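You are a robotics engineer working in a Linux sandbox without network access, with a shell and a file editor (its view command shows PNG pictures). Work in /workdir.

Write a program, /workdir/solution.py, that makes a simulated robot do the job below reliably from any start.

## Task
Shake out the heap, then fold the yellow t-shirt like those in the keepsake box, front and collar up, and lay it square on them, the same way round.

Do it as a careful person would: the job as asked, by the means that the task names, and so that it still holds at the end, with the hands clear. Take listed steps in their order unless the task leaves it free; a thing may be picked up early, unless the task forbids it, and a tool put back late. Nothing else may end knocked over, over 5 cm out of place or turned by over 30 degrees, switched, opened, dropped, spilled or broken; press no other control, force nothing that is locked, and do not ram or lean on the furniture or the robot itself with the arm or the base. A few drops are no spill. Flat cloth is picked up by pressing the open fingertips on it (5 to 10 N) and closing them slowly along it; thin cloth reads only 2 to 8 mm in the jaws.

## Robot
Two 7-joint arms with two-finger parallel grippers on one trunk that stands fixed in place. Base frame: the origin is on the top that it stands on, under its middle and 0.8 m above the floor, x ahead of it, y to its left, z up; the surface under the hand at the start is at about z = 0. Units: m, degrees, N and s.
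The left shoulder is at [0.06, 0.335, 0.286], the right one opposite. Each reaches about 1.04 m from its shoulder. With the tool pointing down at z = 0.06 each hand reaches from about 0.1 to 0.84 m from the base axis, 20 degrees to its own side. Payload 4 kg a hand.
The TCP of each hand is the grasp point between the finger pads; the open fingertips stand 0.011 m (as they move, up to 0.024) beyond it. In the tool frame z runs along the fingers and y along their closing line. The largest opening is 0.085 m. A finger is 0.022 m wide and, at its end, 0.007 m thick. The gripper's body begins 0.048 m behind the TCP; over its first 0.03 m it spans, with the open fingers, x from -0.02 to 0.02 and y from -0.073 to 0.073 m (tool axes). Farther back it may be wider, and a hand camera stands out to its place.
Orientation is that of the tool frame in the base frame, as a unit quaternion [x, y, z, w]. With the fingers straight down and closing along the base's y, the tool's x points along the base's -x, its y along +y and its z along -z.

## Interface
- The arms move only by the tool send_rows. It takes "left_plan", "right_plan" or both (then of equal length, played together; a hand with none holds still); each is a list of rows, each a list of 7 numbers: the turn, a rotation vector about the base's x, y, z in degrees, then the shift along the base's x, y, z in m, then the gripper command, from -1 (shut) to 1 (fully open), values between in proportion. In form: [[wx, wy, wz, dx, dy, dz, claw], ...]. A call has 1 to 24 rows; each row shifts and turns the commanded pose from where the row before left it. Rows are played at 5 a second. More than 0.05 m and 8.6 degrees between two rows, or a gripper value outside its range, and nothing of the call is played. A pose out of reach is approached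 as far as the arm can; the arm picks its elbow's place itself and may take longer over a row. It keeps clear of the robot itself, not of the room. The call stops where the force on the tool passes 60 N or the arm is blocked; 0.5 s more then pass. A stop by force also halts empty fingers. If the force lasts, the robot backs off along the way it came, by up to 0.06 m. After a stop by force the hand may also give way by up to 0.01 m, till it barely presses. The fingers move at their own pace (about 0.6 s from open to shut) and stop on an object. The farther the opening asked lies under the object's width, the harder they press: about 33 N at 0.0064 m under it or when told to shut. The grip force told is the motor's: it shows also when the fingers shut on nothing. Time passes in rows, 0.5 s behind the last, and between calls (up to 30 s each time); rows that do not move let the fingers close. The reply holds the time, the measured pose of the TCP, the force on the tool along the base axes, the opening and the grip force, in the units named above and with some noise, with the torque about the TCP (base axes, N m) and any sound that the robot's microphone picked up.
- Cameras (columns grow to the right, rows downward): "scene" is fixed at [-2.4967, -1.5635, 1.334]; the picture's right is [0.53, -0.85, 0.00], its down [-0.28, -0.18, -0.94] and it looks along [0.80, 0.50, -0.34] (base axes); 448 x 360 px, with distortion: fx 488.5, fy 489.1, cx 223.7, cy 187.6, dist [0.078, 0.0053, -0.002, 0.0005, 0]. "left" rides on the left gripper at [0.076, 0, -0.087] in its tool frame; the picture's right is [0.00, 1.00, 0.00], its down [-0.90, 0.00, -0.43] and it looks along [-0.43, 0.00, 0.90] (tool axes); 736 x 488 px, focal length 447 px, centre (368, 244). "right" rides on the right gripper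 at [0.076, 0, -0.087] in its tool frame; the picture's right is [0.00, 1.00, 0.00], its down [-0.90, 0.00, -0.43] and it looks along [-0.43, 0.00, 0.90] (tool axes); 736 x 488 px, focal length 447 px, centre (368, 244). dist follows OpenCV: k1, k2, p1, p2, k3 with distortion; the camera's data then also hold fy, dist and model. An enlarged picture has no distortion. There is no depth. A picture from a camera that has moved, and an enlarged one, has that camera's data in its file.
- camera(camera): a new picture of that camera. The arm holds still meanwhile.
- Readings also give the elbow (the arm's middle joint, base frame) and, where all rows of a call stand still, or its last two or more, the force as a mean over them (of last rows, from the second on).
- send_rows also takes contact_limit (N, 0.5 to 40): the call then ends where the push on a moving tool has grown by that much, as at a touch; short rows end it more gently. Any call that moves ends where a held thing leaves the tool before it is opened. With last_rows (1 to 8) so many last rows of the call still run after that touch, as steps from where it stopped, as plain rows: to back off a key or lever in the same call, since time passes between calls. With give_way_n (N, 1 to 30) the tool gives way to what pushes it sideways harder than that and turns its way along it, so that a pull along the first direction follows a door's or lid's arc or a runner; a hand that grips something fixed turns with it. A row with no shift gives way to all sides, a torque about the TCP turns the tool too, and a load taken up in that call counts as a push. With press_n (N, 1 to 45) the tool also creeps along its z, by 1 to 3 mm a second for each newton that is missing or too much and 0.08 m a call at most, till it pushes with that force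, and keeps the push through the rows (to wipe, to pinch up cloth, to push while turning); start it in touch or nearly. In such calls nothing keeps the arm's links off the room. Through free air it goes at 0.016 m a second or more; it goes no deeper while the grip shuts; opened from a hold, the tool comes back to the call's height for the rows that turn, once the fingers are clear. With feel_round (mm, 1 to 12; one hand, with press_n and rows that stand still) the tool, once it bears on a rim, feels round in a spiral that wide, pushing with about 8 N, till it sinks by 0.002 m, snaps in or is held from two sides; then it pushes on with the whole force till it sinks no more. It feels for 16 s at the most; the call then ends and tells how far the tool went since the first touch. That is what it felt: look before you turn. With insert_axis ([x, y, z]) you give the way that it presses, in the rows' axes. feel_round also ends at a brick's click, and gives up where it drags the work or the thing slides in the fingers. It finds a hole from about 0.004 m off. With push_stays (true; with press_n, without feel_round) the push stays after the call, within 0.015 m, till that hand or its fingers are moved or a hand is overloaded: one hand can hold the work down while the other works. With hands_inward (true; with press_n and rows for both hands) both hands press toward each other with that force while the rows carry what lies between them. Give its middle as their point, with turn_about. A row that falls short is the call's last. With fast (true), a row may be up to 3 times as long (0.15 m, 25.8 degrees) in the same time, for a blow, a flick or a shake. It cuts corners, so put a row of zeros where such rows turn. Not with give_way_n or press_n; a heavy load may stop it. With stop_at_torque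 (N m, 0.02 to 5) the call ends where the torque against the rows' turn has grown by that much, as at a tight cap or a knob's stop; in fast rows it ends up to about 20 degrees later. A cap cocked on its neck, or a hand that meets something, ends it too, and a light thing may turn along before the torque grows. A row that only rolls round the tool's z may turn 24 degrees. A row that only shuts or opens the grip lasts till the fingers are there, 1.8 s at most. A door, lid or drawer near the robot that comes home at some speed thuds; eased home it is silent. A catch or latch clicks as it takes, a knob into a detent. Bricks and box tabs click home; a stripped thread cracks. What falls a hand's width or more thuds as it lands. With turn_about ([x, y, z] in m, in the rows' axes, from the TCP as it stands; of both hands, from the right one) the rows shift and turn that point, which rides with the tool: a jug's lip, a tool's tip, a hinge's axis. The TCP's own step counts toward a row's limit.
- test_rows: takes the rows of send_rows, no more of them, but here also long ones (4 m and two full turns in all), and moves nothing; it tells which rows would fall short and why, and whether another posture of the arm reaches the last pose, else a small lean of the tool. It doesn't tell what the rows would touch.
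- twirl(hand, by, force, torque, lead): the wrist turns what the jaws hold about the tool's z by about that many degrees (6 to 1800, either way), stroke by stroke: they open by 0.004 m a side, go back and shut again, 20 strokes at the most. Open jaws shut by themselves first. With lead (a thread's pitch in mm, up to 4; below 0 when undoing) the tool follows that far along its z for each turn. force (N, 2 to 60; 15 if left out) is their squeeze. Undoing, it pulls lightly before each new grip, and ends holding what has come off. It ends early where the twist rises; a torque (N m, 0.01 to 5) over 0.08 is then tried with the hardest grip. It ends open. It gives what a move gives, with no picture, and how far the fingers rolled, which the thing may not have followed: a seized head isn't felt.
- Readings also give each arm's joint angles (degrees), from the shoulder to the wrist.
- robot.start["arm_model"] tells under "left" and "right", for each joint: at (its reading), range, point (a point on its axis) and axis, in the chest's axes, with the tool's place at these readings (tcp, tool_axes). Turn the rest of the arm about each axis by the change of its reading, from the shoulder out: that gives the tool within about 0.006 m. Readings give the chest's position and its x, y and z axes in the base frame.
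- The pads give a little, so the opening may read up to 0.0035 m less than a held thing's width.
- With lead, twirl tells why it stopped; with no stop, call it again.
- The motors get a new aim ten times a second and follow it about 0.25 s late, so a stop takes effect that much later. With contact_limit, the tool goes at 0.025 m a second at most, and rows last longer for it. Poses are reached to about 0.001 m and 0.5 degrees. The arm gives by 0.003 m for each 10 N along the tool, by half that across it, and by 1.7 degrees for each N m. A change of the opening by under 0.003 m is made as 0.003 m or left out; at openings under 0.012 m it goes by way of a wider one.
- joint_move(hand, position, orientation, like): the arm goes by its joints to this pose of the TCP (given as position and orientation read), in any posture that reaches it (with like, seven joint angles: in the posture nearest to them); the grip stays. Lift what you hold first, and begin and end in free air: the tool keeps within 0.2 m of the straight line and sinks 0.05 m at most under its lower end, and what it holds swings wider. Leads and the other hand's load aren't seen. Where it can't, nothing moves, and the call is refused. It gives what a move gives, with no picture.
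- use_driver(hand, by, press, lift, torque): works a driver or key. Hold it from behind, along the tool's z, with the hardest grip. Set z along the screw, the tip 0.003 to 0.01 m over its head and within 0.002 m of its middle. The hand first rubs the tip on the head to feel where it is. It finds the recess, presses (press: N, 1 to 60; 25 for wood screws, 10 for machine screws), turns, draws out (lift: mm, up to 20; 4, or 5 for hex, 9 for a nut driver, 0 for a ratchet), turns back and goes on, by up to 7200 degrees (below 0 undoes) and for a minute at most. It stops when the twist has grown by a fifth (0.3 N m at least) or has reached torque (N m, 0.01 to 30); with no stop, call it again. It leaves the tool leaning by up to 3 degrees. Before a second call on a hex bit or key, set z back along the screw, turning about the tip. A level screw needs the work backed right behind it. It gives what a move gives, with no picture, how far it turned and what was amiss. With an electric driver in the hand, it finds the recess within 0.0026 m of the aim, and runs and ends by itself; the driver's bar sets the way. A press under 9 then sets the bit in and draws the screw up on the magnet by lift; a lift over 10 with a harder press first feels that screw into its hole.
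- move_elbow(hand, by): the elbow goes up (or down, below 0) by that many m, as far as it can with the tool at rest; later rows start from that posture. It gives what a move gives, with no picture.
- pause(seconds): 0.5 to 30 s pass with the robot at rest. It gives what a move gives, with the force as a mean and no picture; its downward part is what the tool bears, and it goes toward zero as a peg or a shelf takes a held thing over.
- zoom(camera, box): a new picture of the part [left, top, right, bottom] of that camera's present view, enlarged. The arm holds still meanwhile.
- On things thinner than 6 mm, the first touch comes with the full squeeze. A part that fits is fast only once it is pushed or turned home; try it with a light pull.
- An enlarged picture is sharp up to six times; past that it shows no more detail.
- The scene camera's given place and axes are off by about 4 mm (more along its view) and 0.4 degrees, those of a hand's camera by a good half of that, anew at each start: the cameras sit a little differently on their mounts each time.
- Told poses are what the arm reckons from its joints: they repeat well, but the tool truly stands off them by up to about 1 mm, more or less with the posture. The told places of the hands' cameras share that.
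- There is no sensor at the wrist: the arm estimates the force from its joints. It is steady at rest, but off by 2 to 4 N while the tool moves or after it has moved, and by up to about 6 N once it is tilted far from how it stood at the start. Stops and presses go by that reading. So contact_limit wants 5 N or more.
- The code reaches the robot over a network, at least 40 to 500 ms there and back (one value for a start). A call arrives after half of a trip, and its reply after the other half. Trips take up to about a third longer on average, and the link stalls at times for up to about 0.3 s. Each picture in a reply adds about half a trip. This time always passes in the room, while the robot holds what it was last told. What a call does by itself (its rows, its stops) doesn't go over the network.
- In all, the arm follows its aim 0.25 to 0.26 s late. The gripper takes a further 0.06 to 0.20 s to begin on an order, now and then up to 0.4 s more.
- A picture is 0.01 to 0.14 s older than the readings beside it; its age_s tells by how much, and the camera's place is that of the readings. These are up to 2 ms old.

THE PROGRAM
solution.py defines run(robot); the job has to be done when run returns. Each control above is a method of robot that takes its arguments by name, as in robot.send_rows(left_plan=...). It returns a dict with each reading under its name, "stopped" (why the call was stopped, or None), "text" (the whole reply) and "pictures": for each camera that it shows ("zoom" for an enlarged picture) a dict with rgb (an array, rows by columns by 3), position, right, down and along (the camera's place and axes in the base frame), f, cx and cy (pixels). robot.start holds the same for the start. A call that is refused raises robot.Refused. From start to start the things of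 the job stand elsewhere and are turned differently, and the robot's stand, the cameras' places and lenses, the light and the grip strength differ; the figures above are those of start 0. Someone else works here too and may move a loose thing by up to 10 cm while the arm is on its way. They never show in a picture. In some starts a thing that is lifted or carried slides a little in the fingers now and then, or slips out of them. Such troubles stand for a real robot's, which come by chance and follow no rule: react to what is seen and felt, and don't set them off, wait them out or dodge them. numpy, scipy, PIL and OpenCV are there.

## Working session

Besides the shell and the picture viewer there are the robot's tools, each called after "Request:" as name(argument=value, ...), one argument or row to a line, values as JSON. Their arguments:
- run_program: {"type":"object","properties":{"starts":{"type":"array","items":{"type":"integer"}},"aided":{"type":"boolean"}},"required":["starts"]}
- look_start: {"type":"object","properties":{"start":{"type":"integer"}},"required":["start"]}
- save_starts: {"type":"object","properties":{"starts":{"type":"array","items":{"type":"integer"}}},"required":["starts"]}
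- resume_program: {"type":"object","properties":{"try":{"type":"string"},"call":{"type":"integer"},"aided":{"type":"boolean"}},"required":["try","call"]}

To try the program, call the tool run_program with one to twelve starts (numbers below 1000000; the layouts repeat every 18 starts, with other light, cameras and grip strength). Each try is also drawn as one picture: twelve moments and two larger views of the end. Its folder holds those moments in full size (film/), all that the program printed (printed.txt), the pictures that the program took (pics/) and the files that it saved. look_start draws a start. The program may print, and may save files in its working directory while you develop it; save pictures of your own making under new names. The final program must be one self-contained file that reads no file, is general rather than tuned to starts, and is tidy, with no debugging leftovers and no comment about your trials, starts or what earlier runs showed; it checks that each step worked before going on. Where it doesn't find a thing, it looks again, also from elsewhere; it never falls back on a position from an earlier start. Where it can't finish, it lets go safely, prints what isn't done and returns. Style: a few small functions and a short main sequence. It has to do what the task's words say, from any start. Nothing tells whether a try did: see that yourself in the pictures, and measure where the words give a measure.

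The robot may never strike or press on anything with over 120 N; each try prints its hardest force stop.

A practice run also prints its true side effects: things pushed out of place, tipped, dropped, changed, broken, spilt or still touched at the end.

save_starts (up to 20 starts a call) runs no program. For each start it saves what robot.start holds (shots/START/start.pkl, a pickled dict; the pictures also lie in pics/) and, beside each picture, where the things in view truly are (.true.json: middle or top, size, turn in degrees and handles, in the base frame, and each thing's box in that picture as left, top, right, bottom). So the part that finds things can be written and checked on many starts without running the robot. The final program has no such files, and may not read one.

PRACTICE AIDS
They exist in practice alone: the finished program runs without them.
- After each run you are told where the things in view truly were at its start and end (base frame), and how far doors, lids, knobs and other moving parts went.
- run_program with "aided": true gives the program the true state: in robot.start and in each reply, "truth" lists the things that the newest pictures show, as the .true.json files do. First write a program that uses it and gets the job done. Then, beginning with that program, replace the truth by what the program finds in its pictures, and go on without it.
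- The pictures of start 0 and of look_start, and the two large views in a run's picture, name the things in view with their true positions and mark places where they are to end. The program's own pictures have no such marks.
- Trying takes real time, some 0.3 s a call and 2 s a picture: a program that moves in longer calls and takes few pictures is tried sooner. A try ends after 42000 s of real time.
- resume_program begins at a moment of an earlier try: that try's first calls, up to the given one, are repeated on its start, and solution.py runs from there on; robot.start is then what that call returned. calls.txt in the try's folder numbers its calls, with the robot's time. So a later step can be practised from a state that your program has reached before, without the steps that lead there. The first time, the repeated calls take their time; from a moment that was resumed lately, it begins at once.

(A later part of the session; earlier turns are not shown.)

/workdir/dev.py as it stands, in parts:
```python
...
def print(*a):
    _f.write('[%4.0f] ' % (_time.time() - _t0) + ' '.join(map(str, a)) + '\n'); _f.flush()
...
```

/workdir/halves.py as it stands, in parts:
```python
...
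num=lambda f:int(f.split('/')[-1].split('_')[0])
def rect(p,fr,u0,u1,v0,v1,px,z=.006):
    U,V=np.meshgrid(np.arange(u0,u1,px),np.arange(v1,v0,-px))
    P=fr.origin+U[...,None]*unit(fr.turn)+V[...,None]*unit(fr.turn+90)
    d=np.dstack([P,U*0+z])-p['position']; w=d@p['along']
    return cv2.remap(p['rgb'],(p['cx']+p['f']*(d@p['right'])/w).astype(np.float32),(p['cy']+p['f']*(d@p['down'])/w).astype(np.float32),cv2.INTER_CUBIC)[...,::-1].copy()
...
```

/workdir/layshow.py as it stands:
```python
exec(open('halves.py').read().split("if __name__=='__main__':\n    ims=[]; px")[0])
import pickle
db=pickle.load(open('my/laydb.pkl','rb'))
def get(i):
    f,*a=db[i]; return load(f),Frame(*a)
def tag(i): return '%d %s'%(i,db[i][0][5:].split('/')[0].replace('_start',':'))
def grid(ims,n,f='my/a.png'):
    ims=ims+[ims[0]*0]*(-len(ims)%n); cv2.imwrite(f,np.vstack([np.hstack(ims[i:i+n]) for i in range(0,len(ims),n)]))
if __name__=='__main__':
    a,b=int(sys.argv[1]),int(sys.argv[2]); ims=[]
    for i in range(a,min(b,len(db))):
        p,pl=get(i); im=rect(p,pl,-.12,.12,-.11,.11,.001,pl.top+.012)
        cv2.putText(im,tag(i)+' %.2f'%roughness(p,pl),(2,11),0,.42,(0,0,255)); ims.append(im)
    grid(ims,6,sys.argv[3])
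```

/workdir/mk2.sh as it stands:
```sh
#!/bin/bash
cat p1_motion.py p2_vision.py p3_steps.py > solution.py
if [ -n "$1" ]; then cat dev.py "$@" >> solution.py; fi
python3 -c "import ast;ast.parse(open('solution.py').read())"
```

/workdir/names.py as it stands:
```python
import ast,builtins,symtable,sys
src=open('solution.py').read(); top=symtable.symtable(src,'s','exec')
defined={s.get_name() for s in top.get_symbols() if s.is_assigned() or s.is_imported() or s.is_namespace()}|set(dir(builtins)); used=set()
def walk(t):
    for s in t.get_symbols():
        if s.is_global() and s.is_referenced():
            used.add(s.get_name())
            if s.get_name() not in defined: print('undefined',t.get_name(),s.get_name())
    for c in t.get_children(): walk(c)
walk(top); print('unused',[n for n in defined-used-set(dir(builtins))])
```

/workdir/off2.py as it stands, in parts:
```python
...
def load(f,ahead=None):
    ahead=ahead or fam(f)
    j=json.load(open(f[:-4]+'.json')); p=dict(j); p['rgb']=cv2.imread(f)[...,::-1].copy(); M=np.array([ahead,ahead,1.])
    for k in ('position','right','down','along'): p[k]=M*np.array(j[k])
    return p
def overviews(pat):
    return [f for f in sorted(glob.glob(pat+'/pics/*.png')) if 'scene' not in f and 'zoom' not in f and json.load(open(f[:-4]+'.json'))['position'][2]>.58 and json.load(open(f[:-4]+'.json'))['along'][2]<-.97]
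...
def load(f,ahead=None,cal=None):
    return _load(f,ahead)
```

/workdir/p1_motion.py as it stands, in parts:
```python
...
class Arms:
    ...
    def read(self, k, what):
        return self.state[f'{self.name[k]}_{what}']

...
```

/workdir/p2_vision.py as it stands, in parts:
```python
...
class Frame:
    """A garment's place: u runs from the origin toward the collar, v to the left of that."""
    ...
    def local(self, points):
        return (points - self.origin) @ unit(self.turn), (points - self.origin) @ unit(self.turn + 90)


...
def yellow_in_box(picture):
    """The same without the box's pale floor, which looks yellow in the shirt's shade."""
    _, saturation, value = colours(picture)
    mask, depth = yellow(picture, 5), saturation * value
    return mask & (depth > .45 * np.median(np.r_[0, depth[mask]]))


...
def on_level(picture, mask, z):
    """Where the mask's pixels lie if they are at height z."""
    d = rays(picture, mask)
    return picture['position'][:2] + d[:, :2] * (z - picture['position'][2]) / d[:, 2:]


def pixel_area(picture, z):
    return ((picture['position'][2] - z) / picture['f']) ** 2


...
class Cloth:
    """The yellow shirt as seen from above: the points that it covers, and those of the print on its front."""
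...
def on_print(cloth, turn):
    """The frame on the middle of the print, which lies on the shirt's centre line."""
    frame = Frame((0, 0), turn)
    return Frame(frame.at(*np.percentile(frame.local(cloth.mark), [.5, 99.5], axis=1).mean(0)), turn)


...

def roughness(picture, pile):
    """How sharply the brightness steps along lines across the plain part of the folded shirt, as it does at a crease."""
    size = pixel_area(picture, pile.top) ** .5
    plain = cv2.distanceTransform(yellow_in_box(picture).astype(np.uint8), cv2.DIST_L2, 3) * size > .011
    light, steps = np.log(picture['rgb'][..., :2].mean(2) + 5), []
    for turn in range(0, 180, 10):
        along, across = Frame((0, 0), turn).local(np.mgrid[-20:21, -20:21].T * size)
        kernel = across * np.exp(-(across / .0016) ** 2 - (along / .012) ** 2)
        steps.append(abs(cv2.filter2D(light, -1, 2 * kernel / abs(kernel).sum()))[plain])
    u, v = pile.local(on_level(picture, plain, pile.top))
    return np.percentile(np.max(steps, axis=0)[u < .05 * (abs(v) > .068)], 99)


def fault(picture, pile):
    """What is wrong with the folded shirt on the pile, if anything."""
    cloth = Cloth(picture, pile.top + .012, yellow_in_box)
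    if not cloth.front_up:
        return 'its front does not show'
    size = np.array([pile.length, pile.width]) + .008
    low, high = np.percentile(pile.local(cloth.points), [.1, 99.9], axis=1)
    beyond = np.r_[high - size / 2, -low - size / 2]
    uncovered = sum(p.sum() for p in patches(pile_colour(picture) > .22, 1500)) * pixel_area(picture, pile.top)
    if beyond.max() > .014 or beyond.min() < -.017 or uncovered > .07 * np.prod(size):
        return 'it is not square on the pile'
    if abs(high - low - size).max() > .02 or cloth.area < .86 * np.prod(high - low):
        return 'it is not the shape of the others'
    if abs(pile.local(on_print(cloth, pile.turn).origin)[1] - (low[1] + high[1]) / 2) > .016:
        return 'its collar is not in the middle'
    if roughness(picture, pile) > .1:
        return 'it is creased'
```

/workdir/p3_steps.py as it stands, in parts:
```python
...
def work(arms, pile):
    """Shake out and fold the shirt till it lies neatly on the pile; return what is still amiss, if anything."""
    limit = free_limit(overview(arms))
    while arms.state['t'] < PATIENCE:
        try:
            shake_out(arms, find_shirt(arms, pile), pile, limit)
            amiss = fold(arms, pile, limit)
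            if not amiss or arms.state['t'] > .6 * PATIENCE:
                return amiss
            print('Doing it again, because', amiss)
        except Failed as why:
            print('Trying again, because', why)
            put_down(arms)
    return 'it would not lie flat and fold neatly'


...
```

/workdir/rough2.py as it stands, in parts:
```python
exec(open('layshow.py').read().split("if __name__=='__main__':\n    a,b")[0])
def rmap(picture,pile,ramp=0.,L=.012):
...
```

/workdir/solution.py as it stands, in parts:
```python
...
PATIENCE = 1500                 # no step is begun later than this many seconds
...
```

View /workdir/my/a.png

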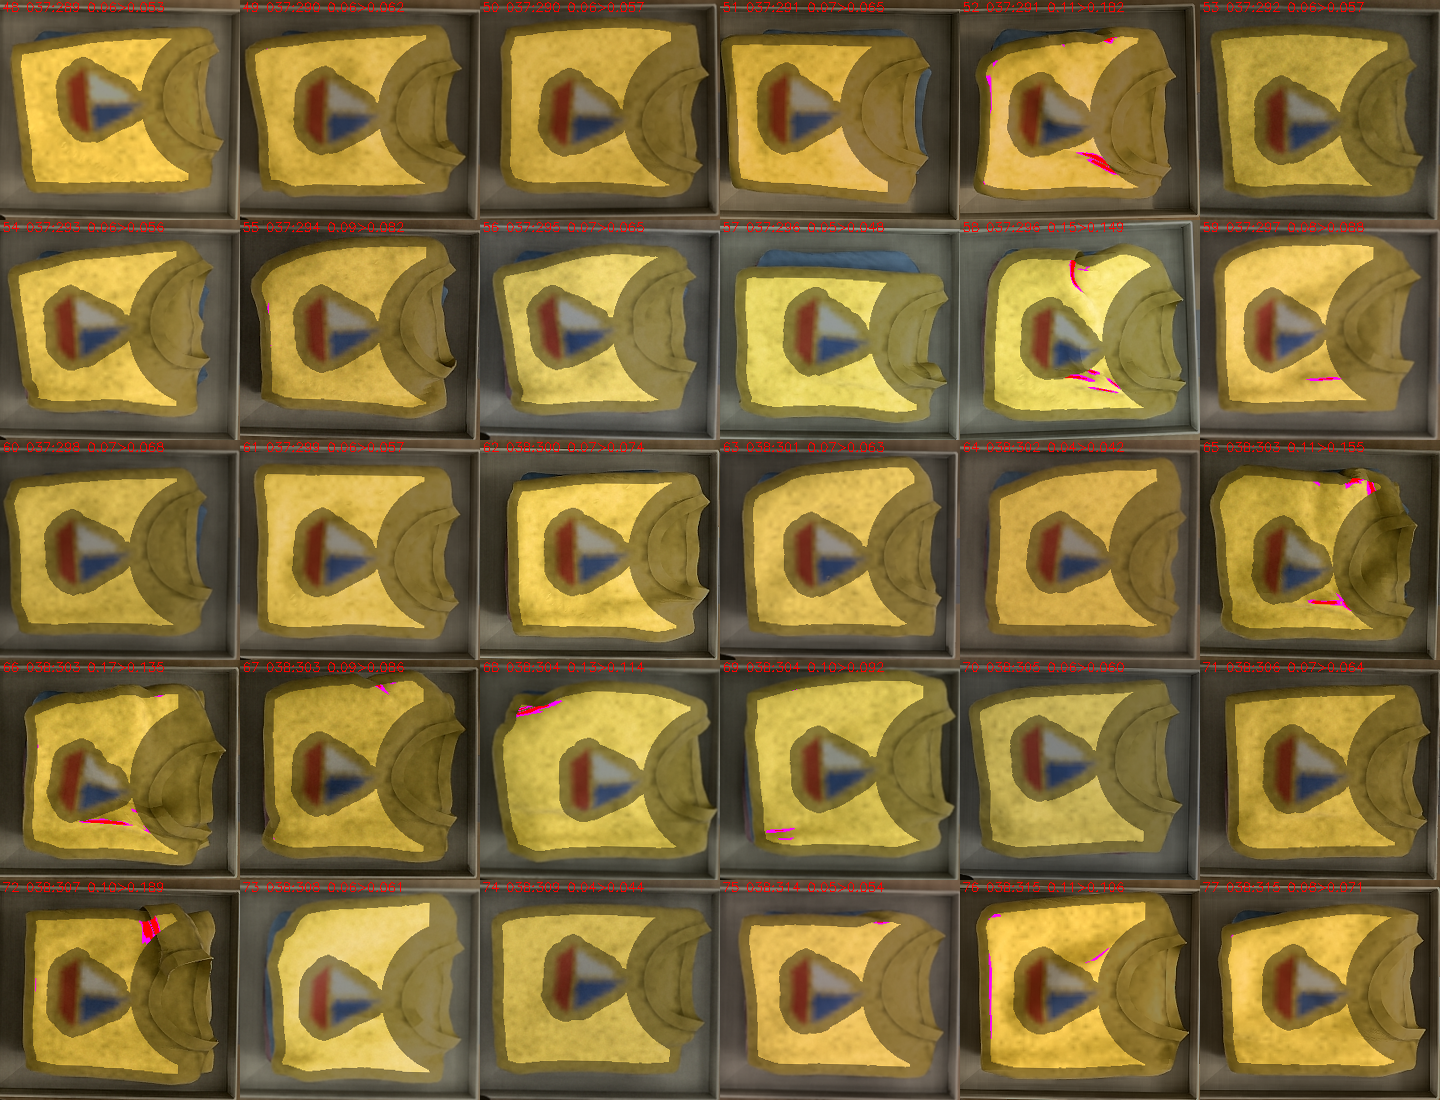

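```bash
cd /workdir && cat runs/038_start304/printed.txt runs/038_start309/printed.txt runs/038_start314/printed.txt runs/038_start305/printed.txt | cut -c1-200; cat > story.py <<'E'
exec(open('layshow.py').read().split("if __name__=='__main__':\n    a,b")[0])
ims=[]
for d in [x for a in sys.argv[1:] for x in sorted(glob.glob('runs/'+a))]:
    for o in sorted(overviews(d),key=num):
        if '/000_' in o: continue
        p=load(o); im=rect(p,Frame((0,0),0),.02,.52,-.22,.36,.0028)
        cv2.putText(im,d[-3:]+' '+str(num(o)),(2,11),0,.42,(0,0,255)); ims.append(im)
grid(ims,8)
E
python3 story.py '038_start304' '038_start309' '038_start305' '038_start314'
```

```text
Doing it again, because it is creased
Trying again, because the shirt would not lie flat
Trying again, because the hem did not come to lie open
Trying again, because the hem did not come to lie open
Not done: the yellow t-shirt is not neatly folded on the pile, because it is creased.
Trying again, because the hem did not come to lie open
Trying again, because the hem did not come to lie open
The yellow t-shirt lies folded on the pile.
Trying again, because a move fell short (stopped in row 2 (left hand): the held thing left the tool; the commanded pose is now the measured one)
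The yellow t-shirt lies folded on the pile.
The yellow t-shirt lies folded on the pile.
```

View /workdir/my/a.png

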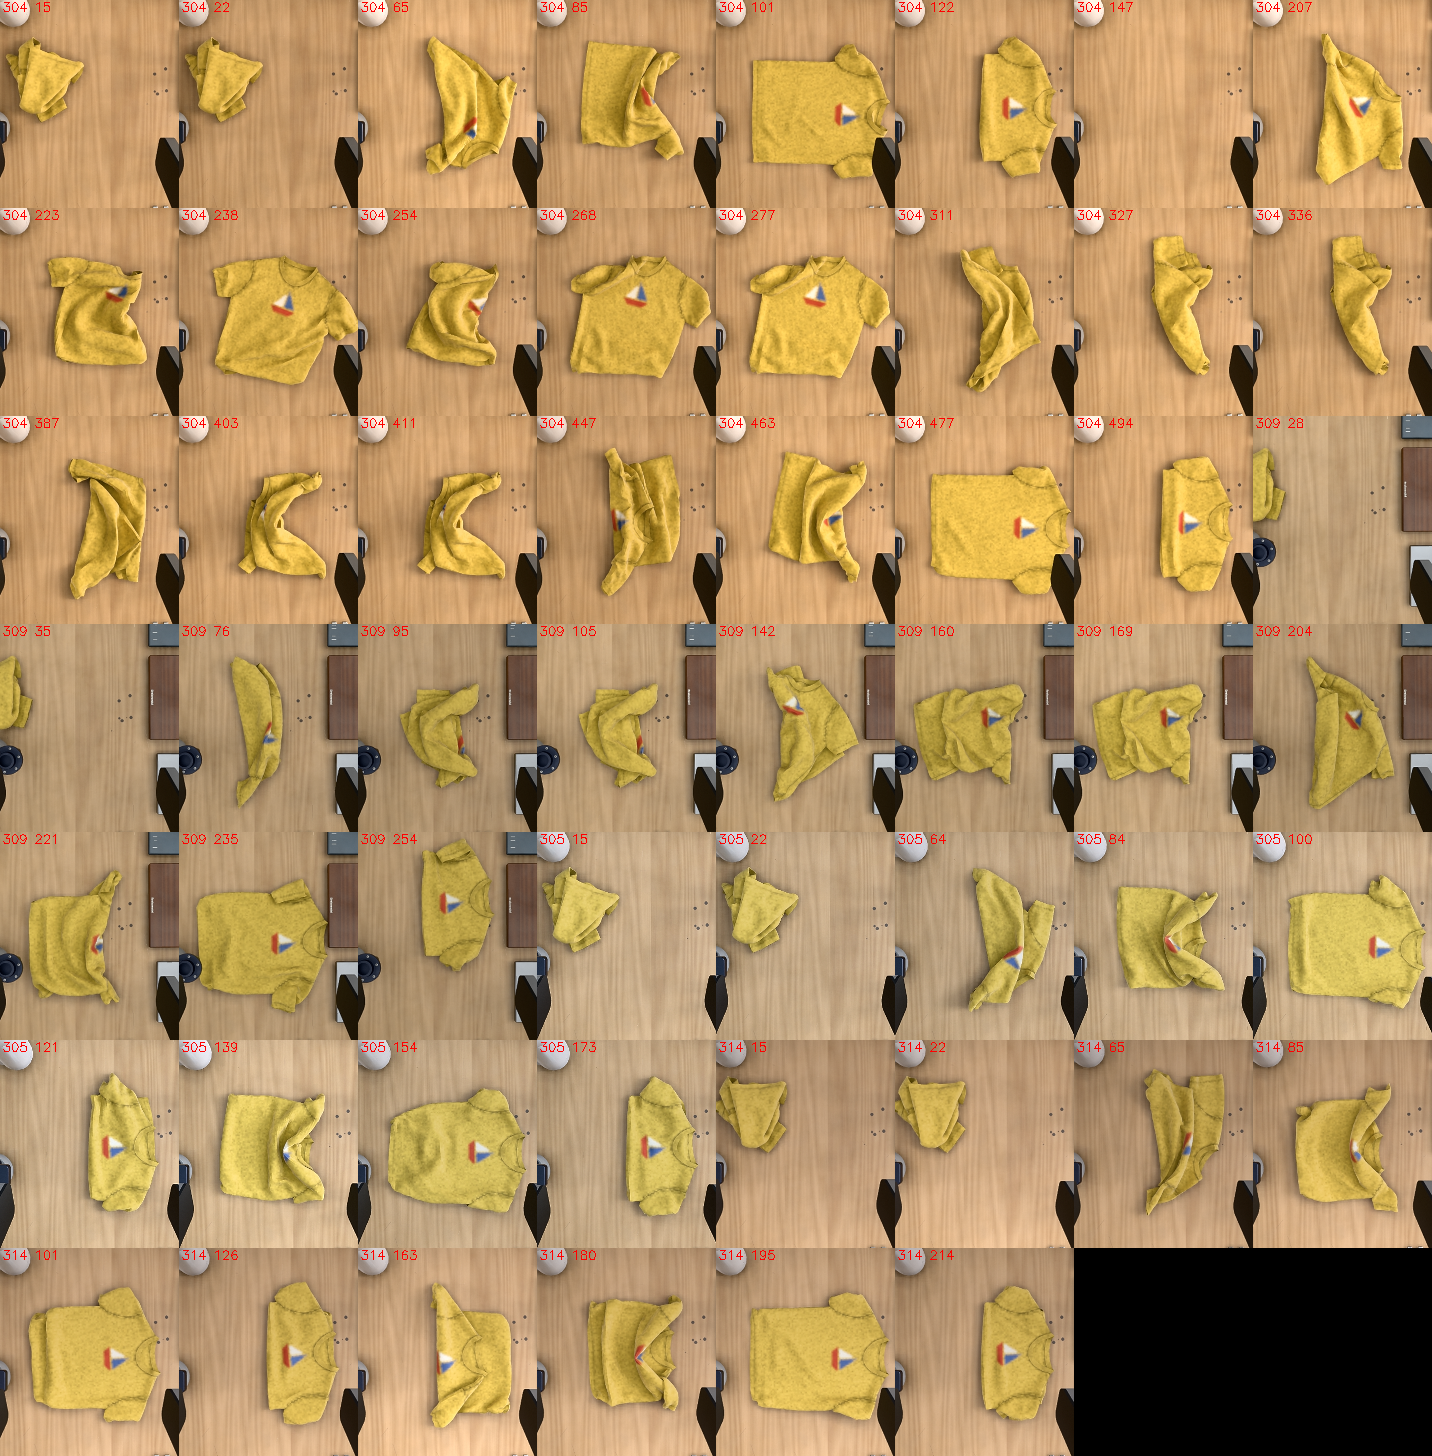

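```bash
cd /workdir && python3 - <<'E'
s=open('p2_vision.py').read()
a=s.index('def roughness'); b=s.index('def fault')
s=s[:a]+'''def roughness(picture, chest, pile):
    """How sharply the brightness steps along lines on the folded shirt, as it does at a crease; print and collar aside."""
    size = pixel_area(picture, pile.top) ** .5
    plain = cv2.distanceTransform(yellow_in_box(picture).astype(np.uint8), cv2.DIST_L2, 3) * size > .011
    light, steps = np.log(picture['rgb'][..., :2].mean(2) + 5), []
    for turn in range(0, 180, 10):
        along, across = Frame((0, 0), turn).local(np.mgrid[-20:21, -20:21].T * size)
        kernel = across * np.exp(-(across / .0016) ** 2 - (along / .012) ** 2)
        steps.append(abs(cv2.filter2D(light, -1, 2 * kernel / abs(kernel).sum()))[plain])
    u, v = np.divide(chest.local(on_level(picture, plain, pile.top + .012)), pile.width)
    off_collar = (u < .5) & (np.hypot(u - .67, v) > .435)
    return np.percentile(np.max(steps, axis=0)[off_collar], 99.5)


'''+s[b:]
old='''    if abs(pile.local(on_print(cloth, pile.turn).origin)[1] - (low[1] + high[1]) / 2) > .016:
        return 'its collar is not in the middle'
    if roughness(picture, pile) > .1:
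'''
new='''    chest = on_print(cloth, pile.turn)
    if abs(pile.local(chest.origin)[1] - (low[1] + high[1]) / 2) > .016:
        return 'its collar is not in the middle'
    if roughness(picture, chest, pile) > .135:
'''
assert old in s; s=s.replace(old,new); open('p2_vision.py','w').write(s)
s=open('p3_steps.py').read()
assert '.6 * PATIENCE' in s; s=s.replace('.6 * PATIENCE','.75 * PATIENCE'); open('p3_steps.py','w').write(s)
for f in ('lays.py','layshow.py'):
    s=open(f).read(); s=s.replace('roughness(p,pl)','roughness(p,on_print(Cloth(p,pl.top+.012,yellow_in_box),pl.turn),pl)'); open(f,'w').write(s)
E
cat > allfault.py <<'E'
exec(open('layshow.py').read().split("if __name__=='__main__':\n    a,b")[0])
out=[]
for i in range(len(db)):
    p,pl=get(i); r=roughness(p,on_print(Cloth(p,pl.top+.012,yellow_in_box),pl.turn),pl); out.append((r,tag(i),'%.3f'%pl.width,fault(p,pl)))
for o in sorted(out)[-34:]: print('%.3f'%o[0],*o[1:])
E
python3 allfault.py; ./mk2.sh; python3 names.py; diff solution.py my/solution_038.py; grep -n "SKIP\|dev\|open(" solution.py | head; wc -l solution.py
```

```text
0.077 75 038:314 0.170 None
0.077 38 036:275 0.171 None
0.078 28 035:252 0.171 None
0.078 77 038:315 0.171 None
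0.078 29 035:253 0.173 None
0.079 1 033:218 0.172 None
0.081 32 035:256 0.172 it is not square on the pile
0.082 62 038:300 0.170 None
0.088 55 037:294 0.171 None
0.096 43 036:283 0.169 None
0.097 67 038:303 0.170 None
0.097 4 033:223 0.170 None
0.097 15 034:238 0.171 None
0.109 69 038:304 0.172 None
0.114 59 037:297 0.171 None
0.115 17 034:241 0.170 None
0.116 76 038:315 0.172 None
0.121 3 033:222 0.172 None
0.121 33 035:258 0.173 None
0.127 26 034:250 0.174 None
0.145 68 038:304 0.172 it is creased
0.149 5 033:224 0.172 it is creased
0.161 21 034:244 0.169 it is not square on the pile
0.172 58 037:296 0.174 it is creased
0.174 20 034:244 0.169 it is creased
0.192 66 038:303 0.170 it is creased
0.221 2 033:221 0.171 it is creased
0.221 65 038:303 0.171 it is creased
0.233 52 037:291 0.171 it is creased
0.244 12 034:236 0.173 it is not the shape of the others
0.244 18 034:241 0.170 it is creased
0.265 72 038:307 0.170 it is creased
0.323 16 034:239 0.172 it is creased
0.338 11 034:216 0.171 it is not the shape of the others
unused ['run']
484,485c484,485
< def roughness(picture, chest, pile):
<     """How sharply the brightness steps along lines on the folded shirt, as it does at a crease; print and collar aside."""
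---
> def roughness(picture, pile):
>     """How sharply the brightness steps along lines across the plain part of the folded shirt, as it does at a crease."""
493,495c493,494
<     u, v = np.divide(chest.local(on_level(picture, plain, pile.top + .012)), pile.width)
<     off_collar = (u < .5) & (np.hypot(u - .67, v) > .435)
<     return np.percentile(np.max(steps, axis=0)[off_collar], 99.5)
---
>     u, v = pile.local(on_level(picture, plain, pile.top))
>     return np.percentile(np.max(steps, axis=0)[u < .05 * (abs(v) > .068)], 99)
511,512c510
<     chest = on_print(cloth, pile.turn)
<     if abs(pile.local(chest.origin)[1] - (low[1] + high[1]) / 2) > .016:
---
>     if abs(pile.local(on_print(cloth, pile.turn).origin)[1] - (low[1] + high[1]) / 2) > .016:
514c512
<     if roughness(picture, chest, pile) > .135:
---
>     if roughness(picture, pile) > .1:
865c863
<             if not amiss or arms.state['t'] > .75 * PATIENCE:
---
>             if not amiss or arms.state['t'] > .6 * PATIENCE:
882 solution.py
```

```bash
cd /workdir; ls runs | grep -E 'start(31[0-36-9]|32[0-3])$'
```

```text
(no output)
```

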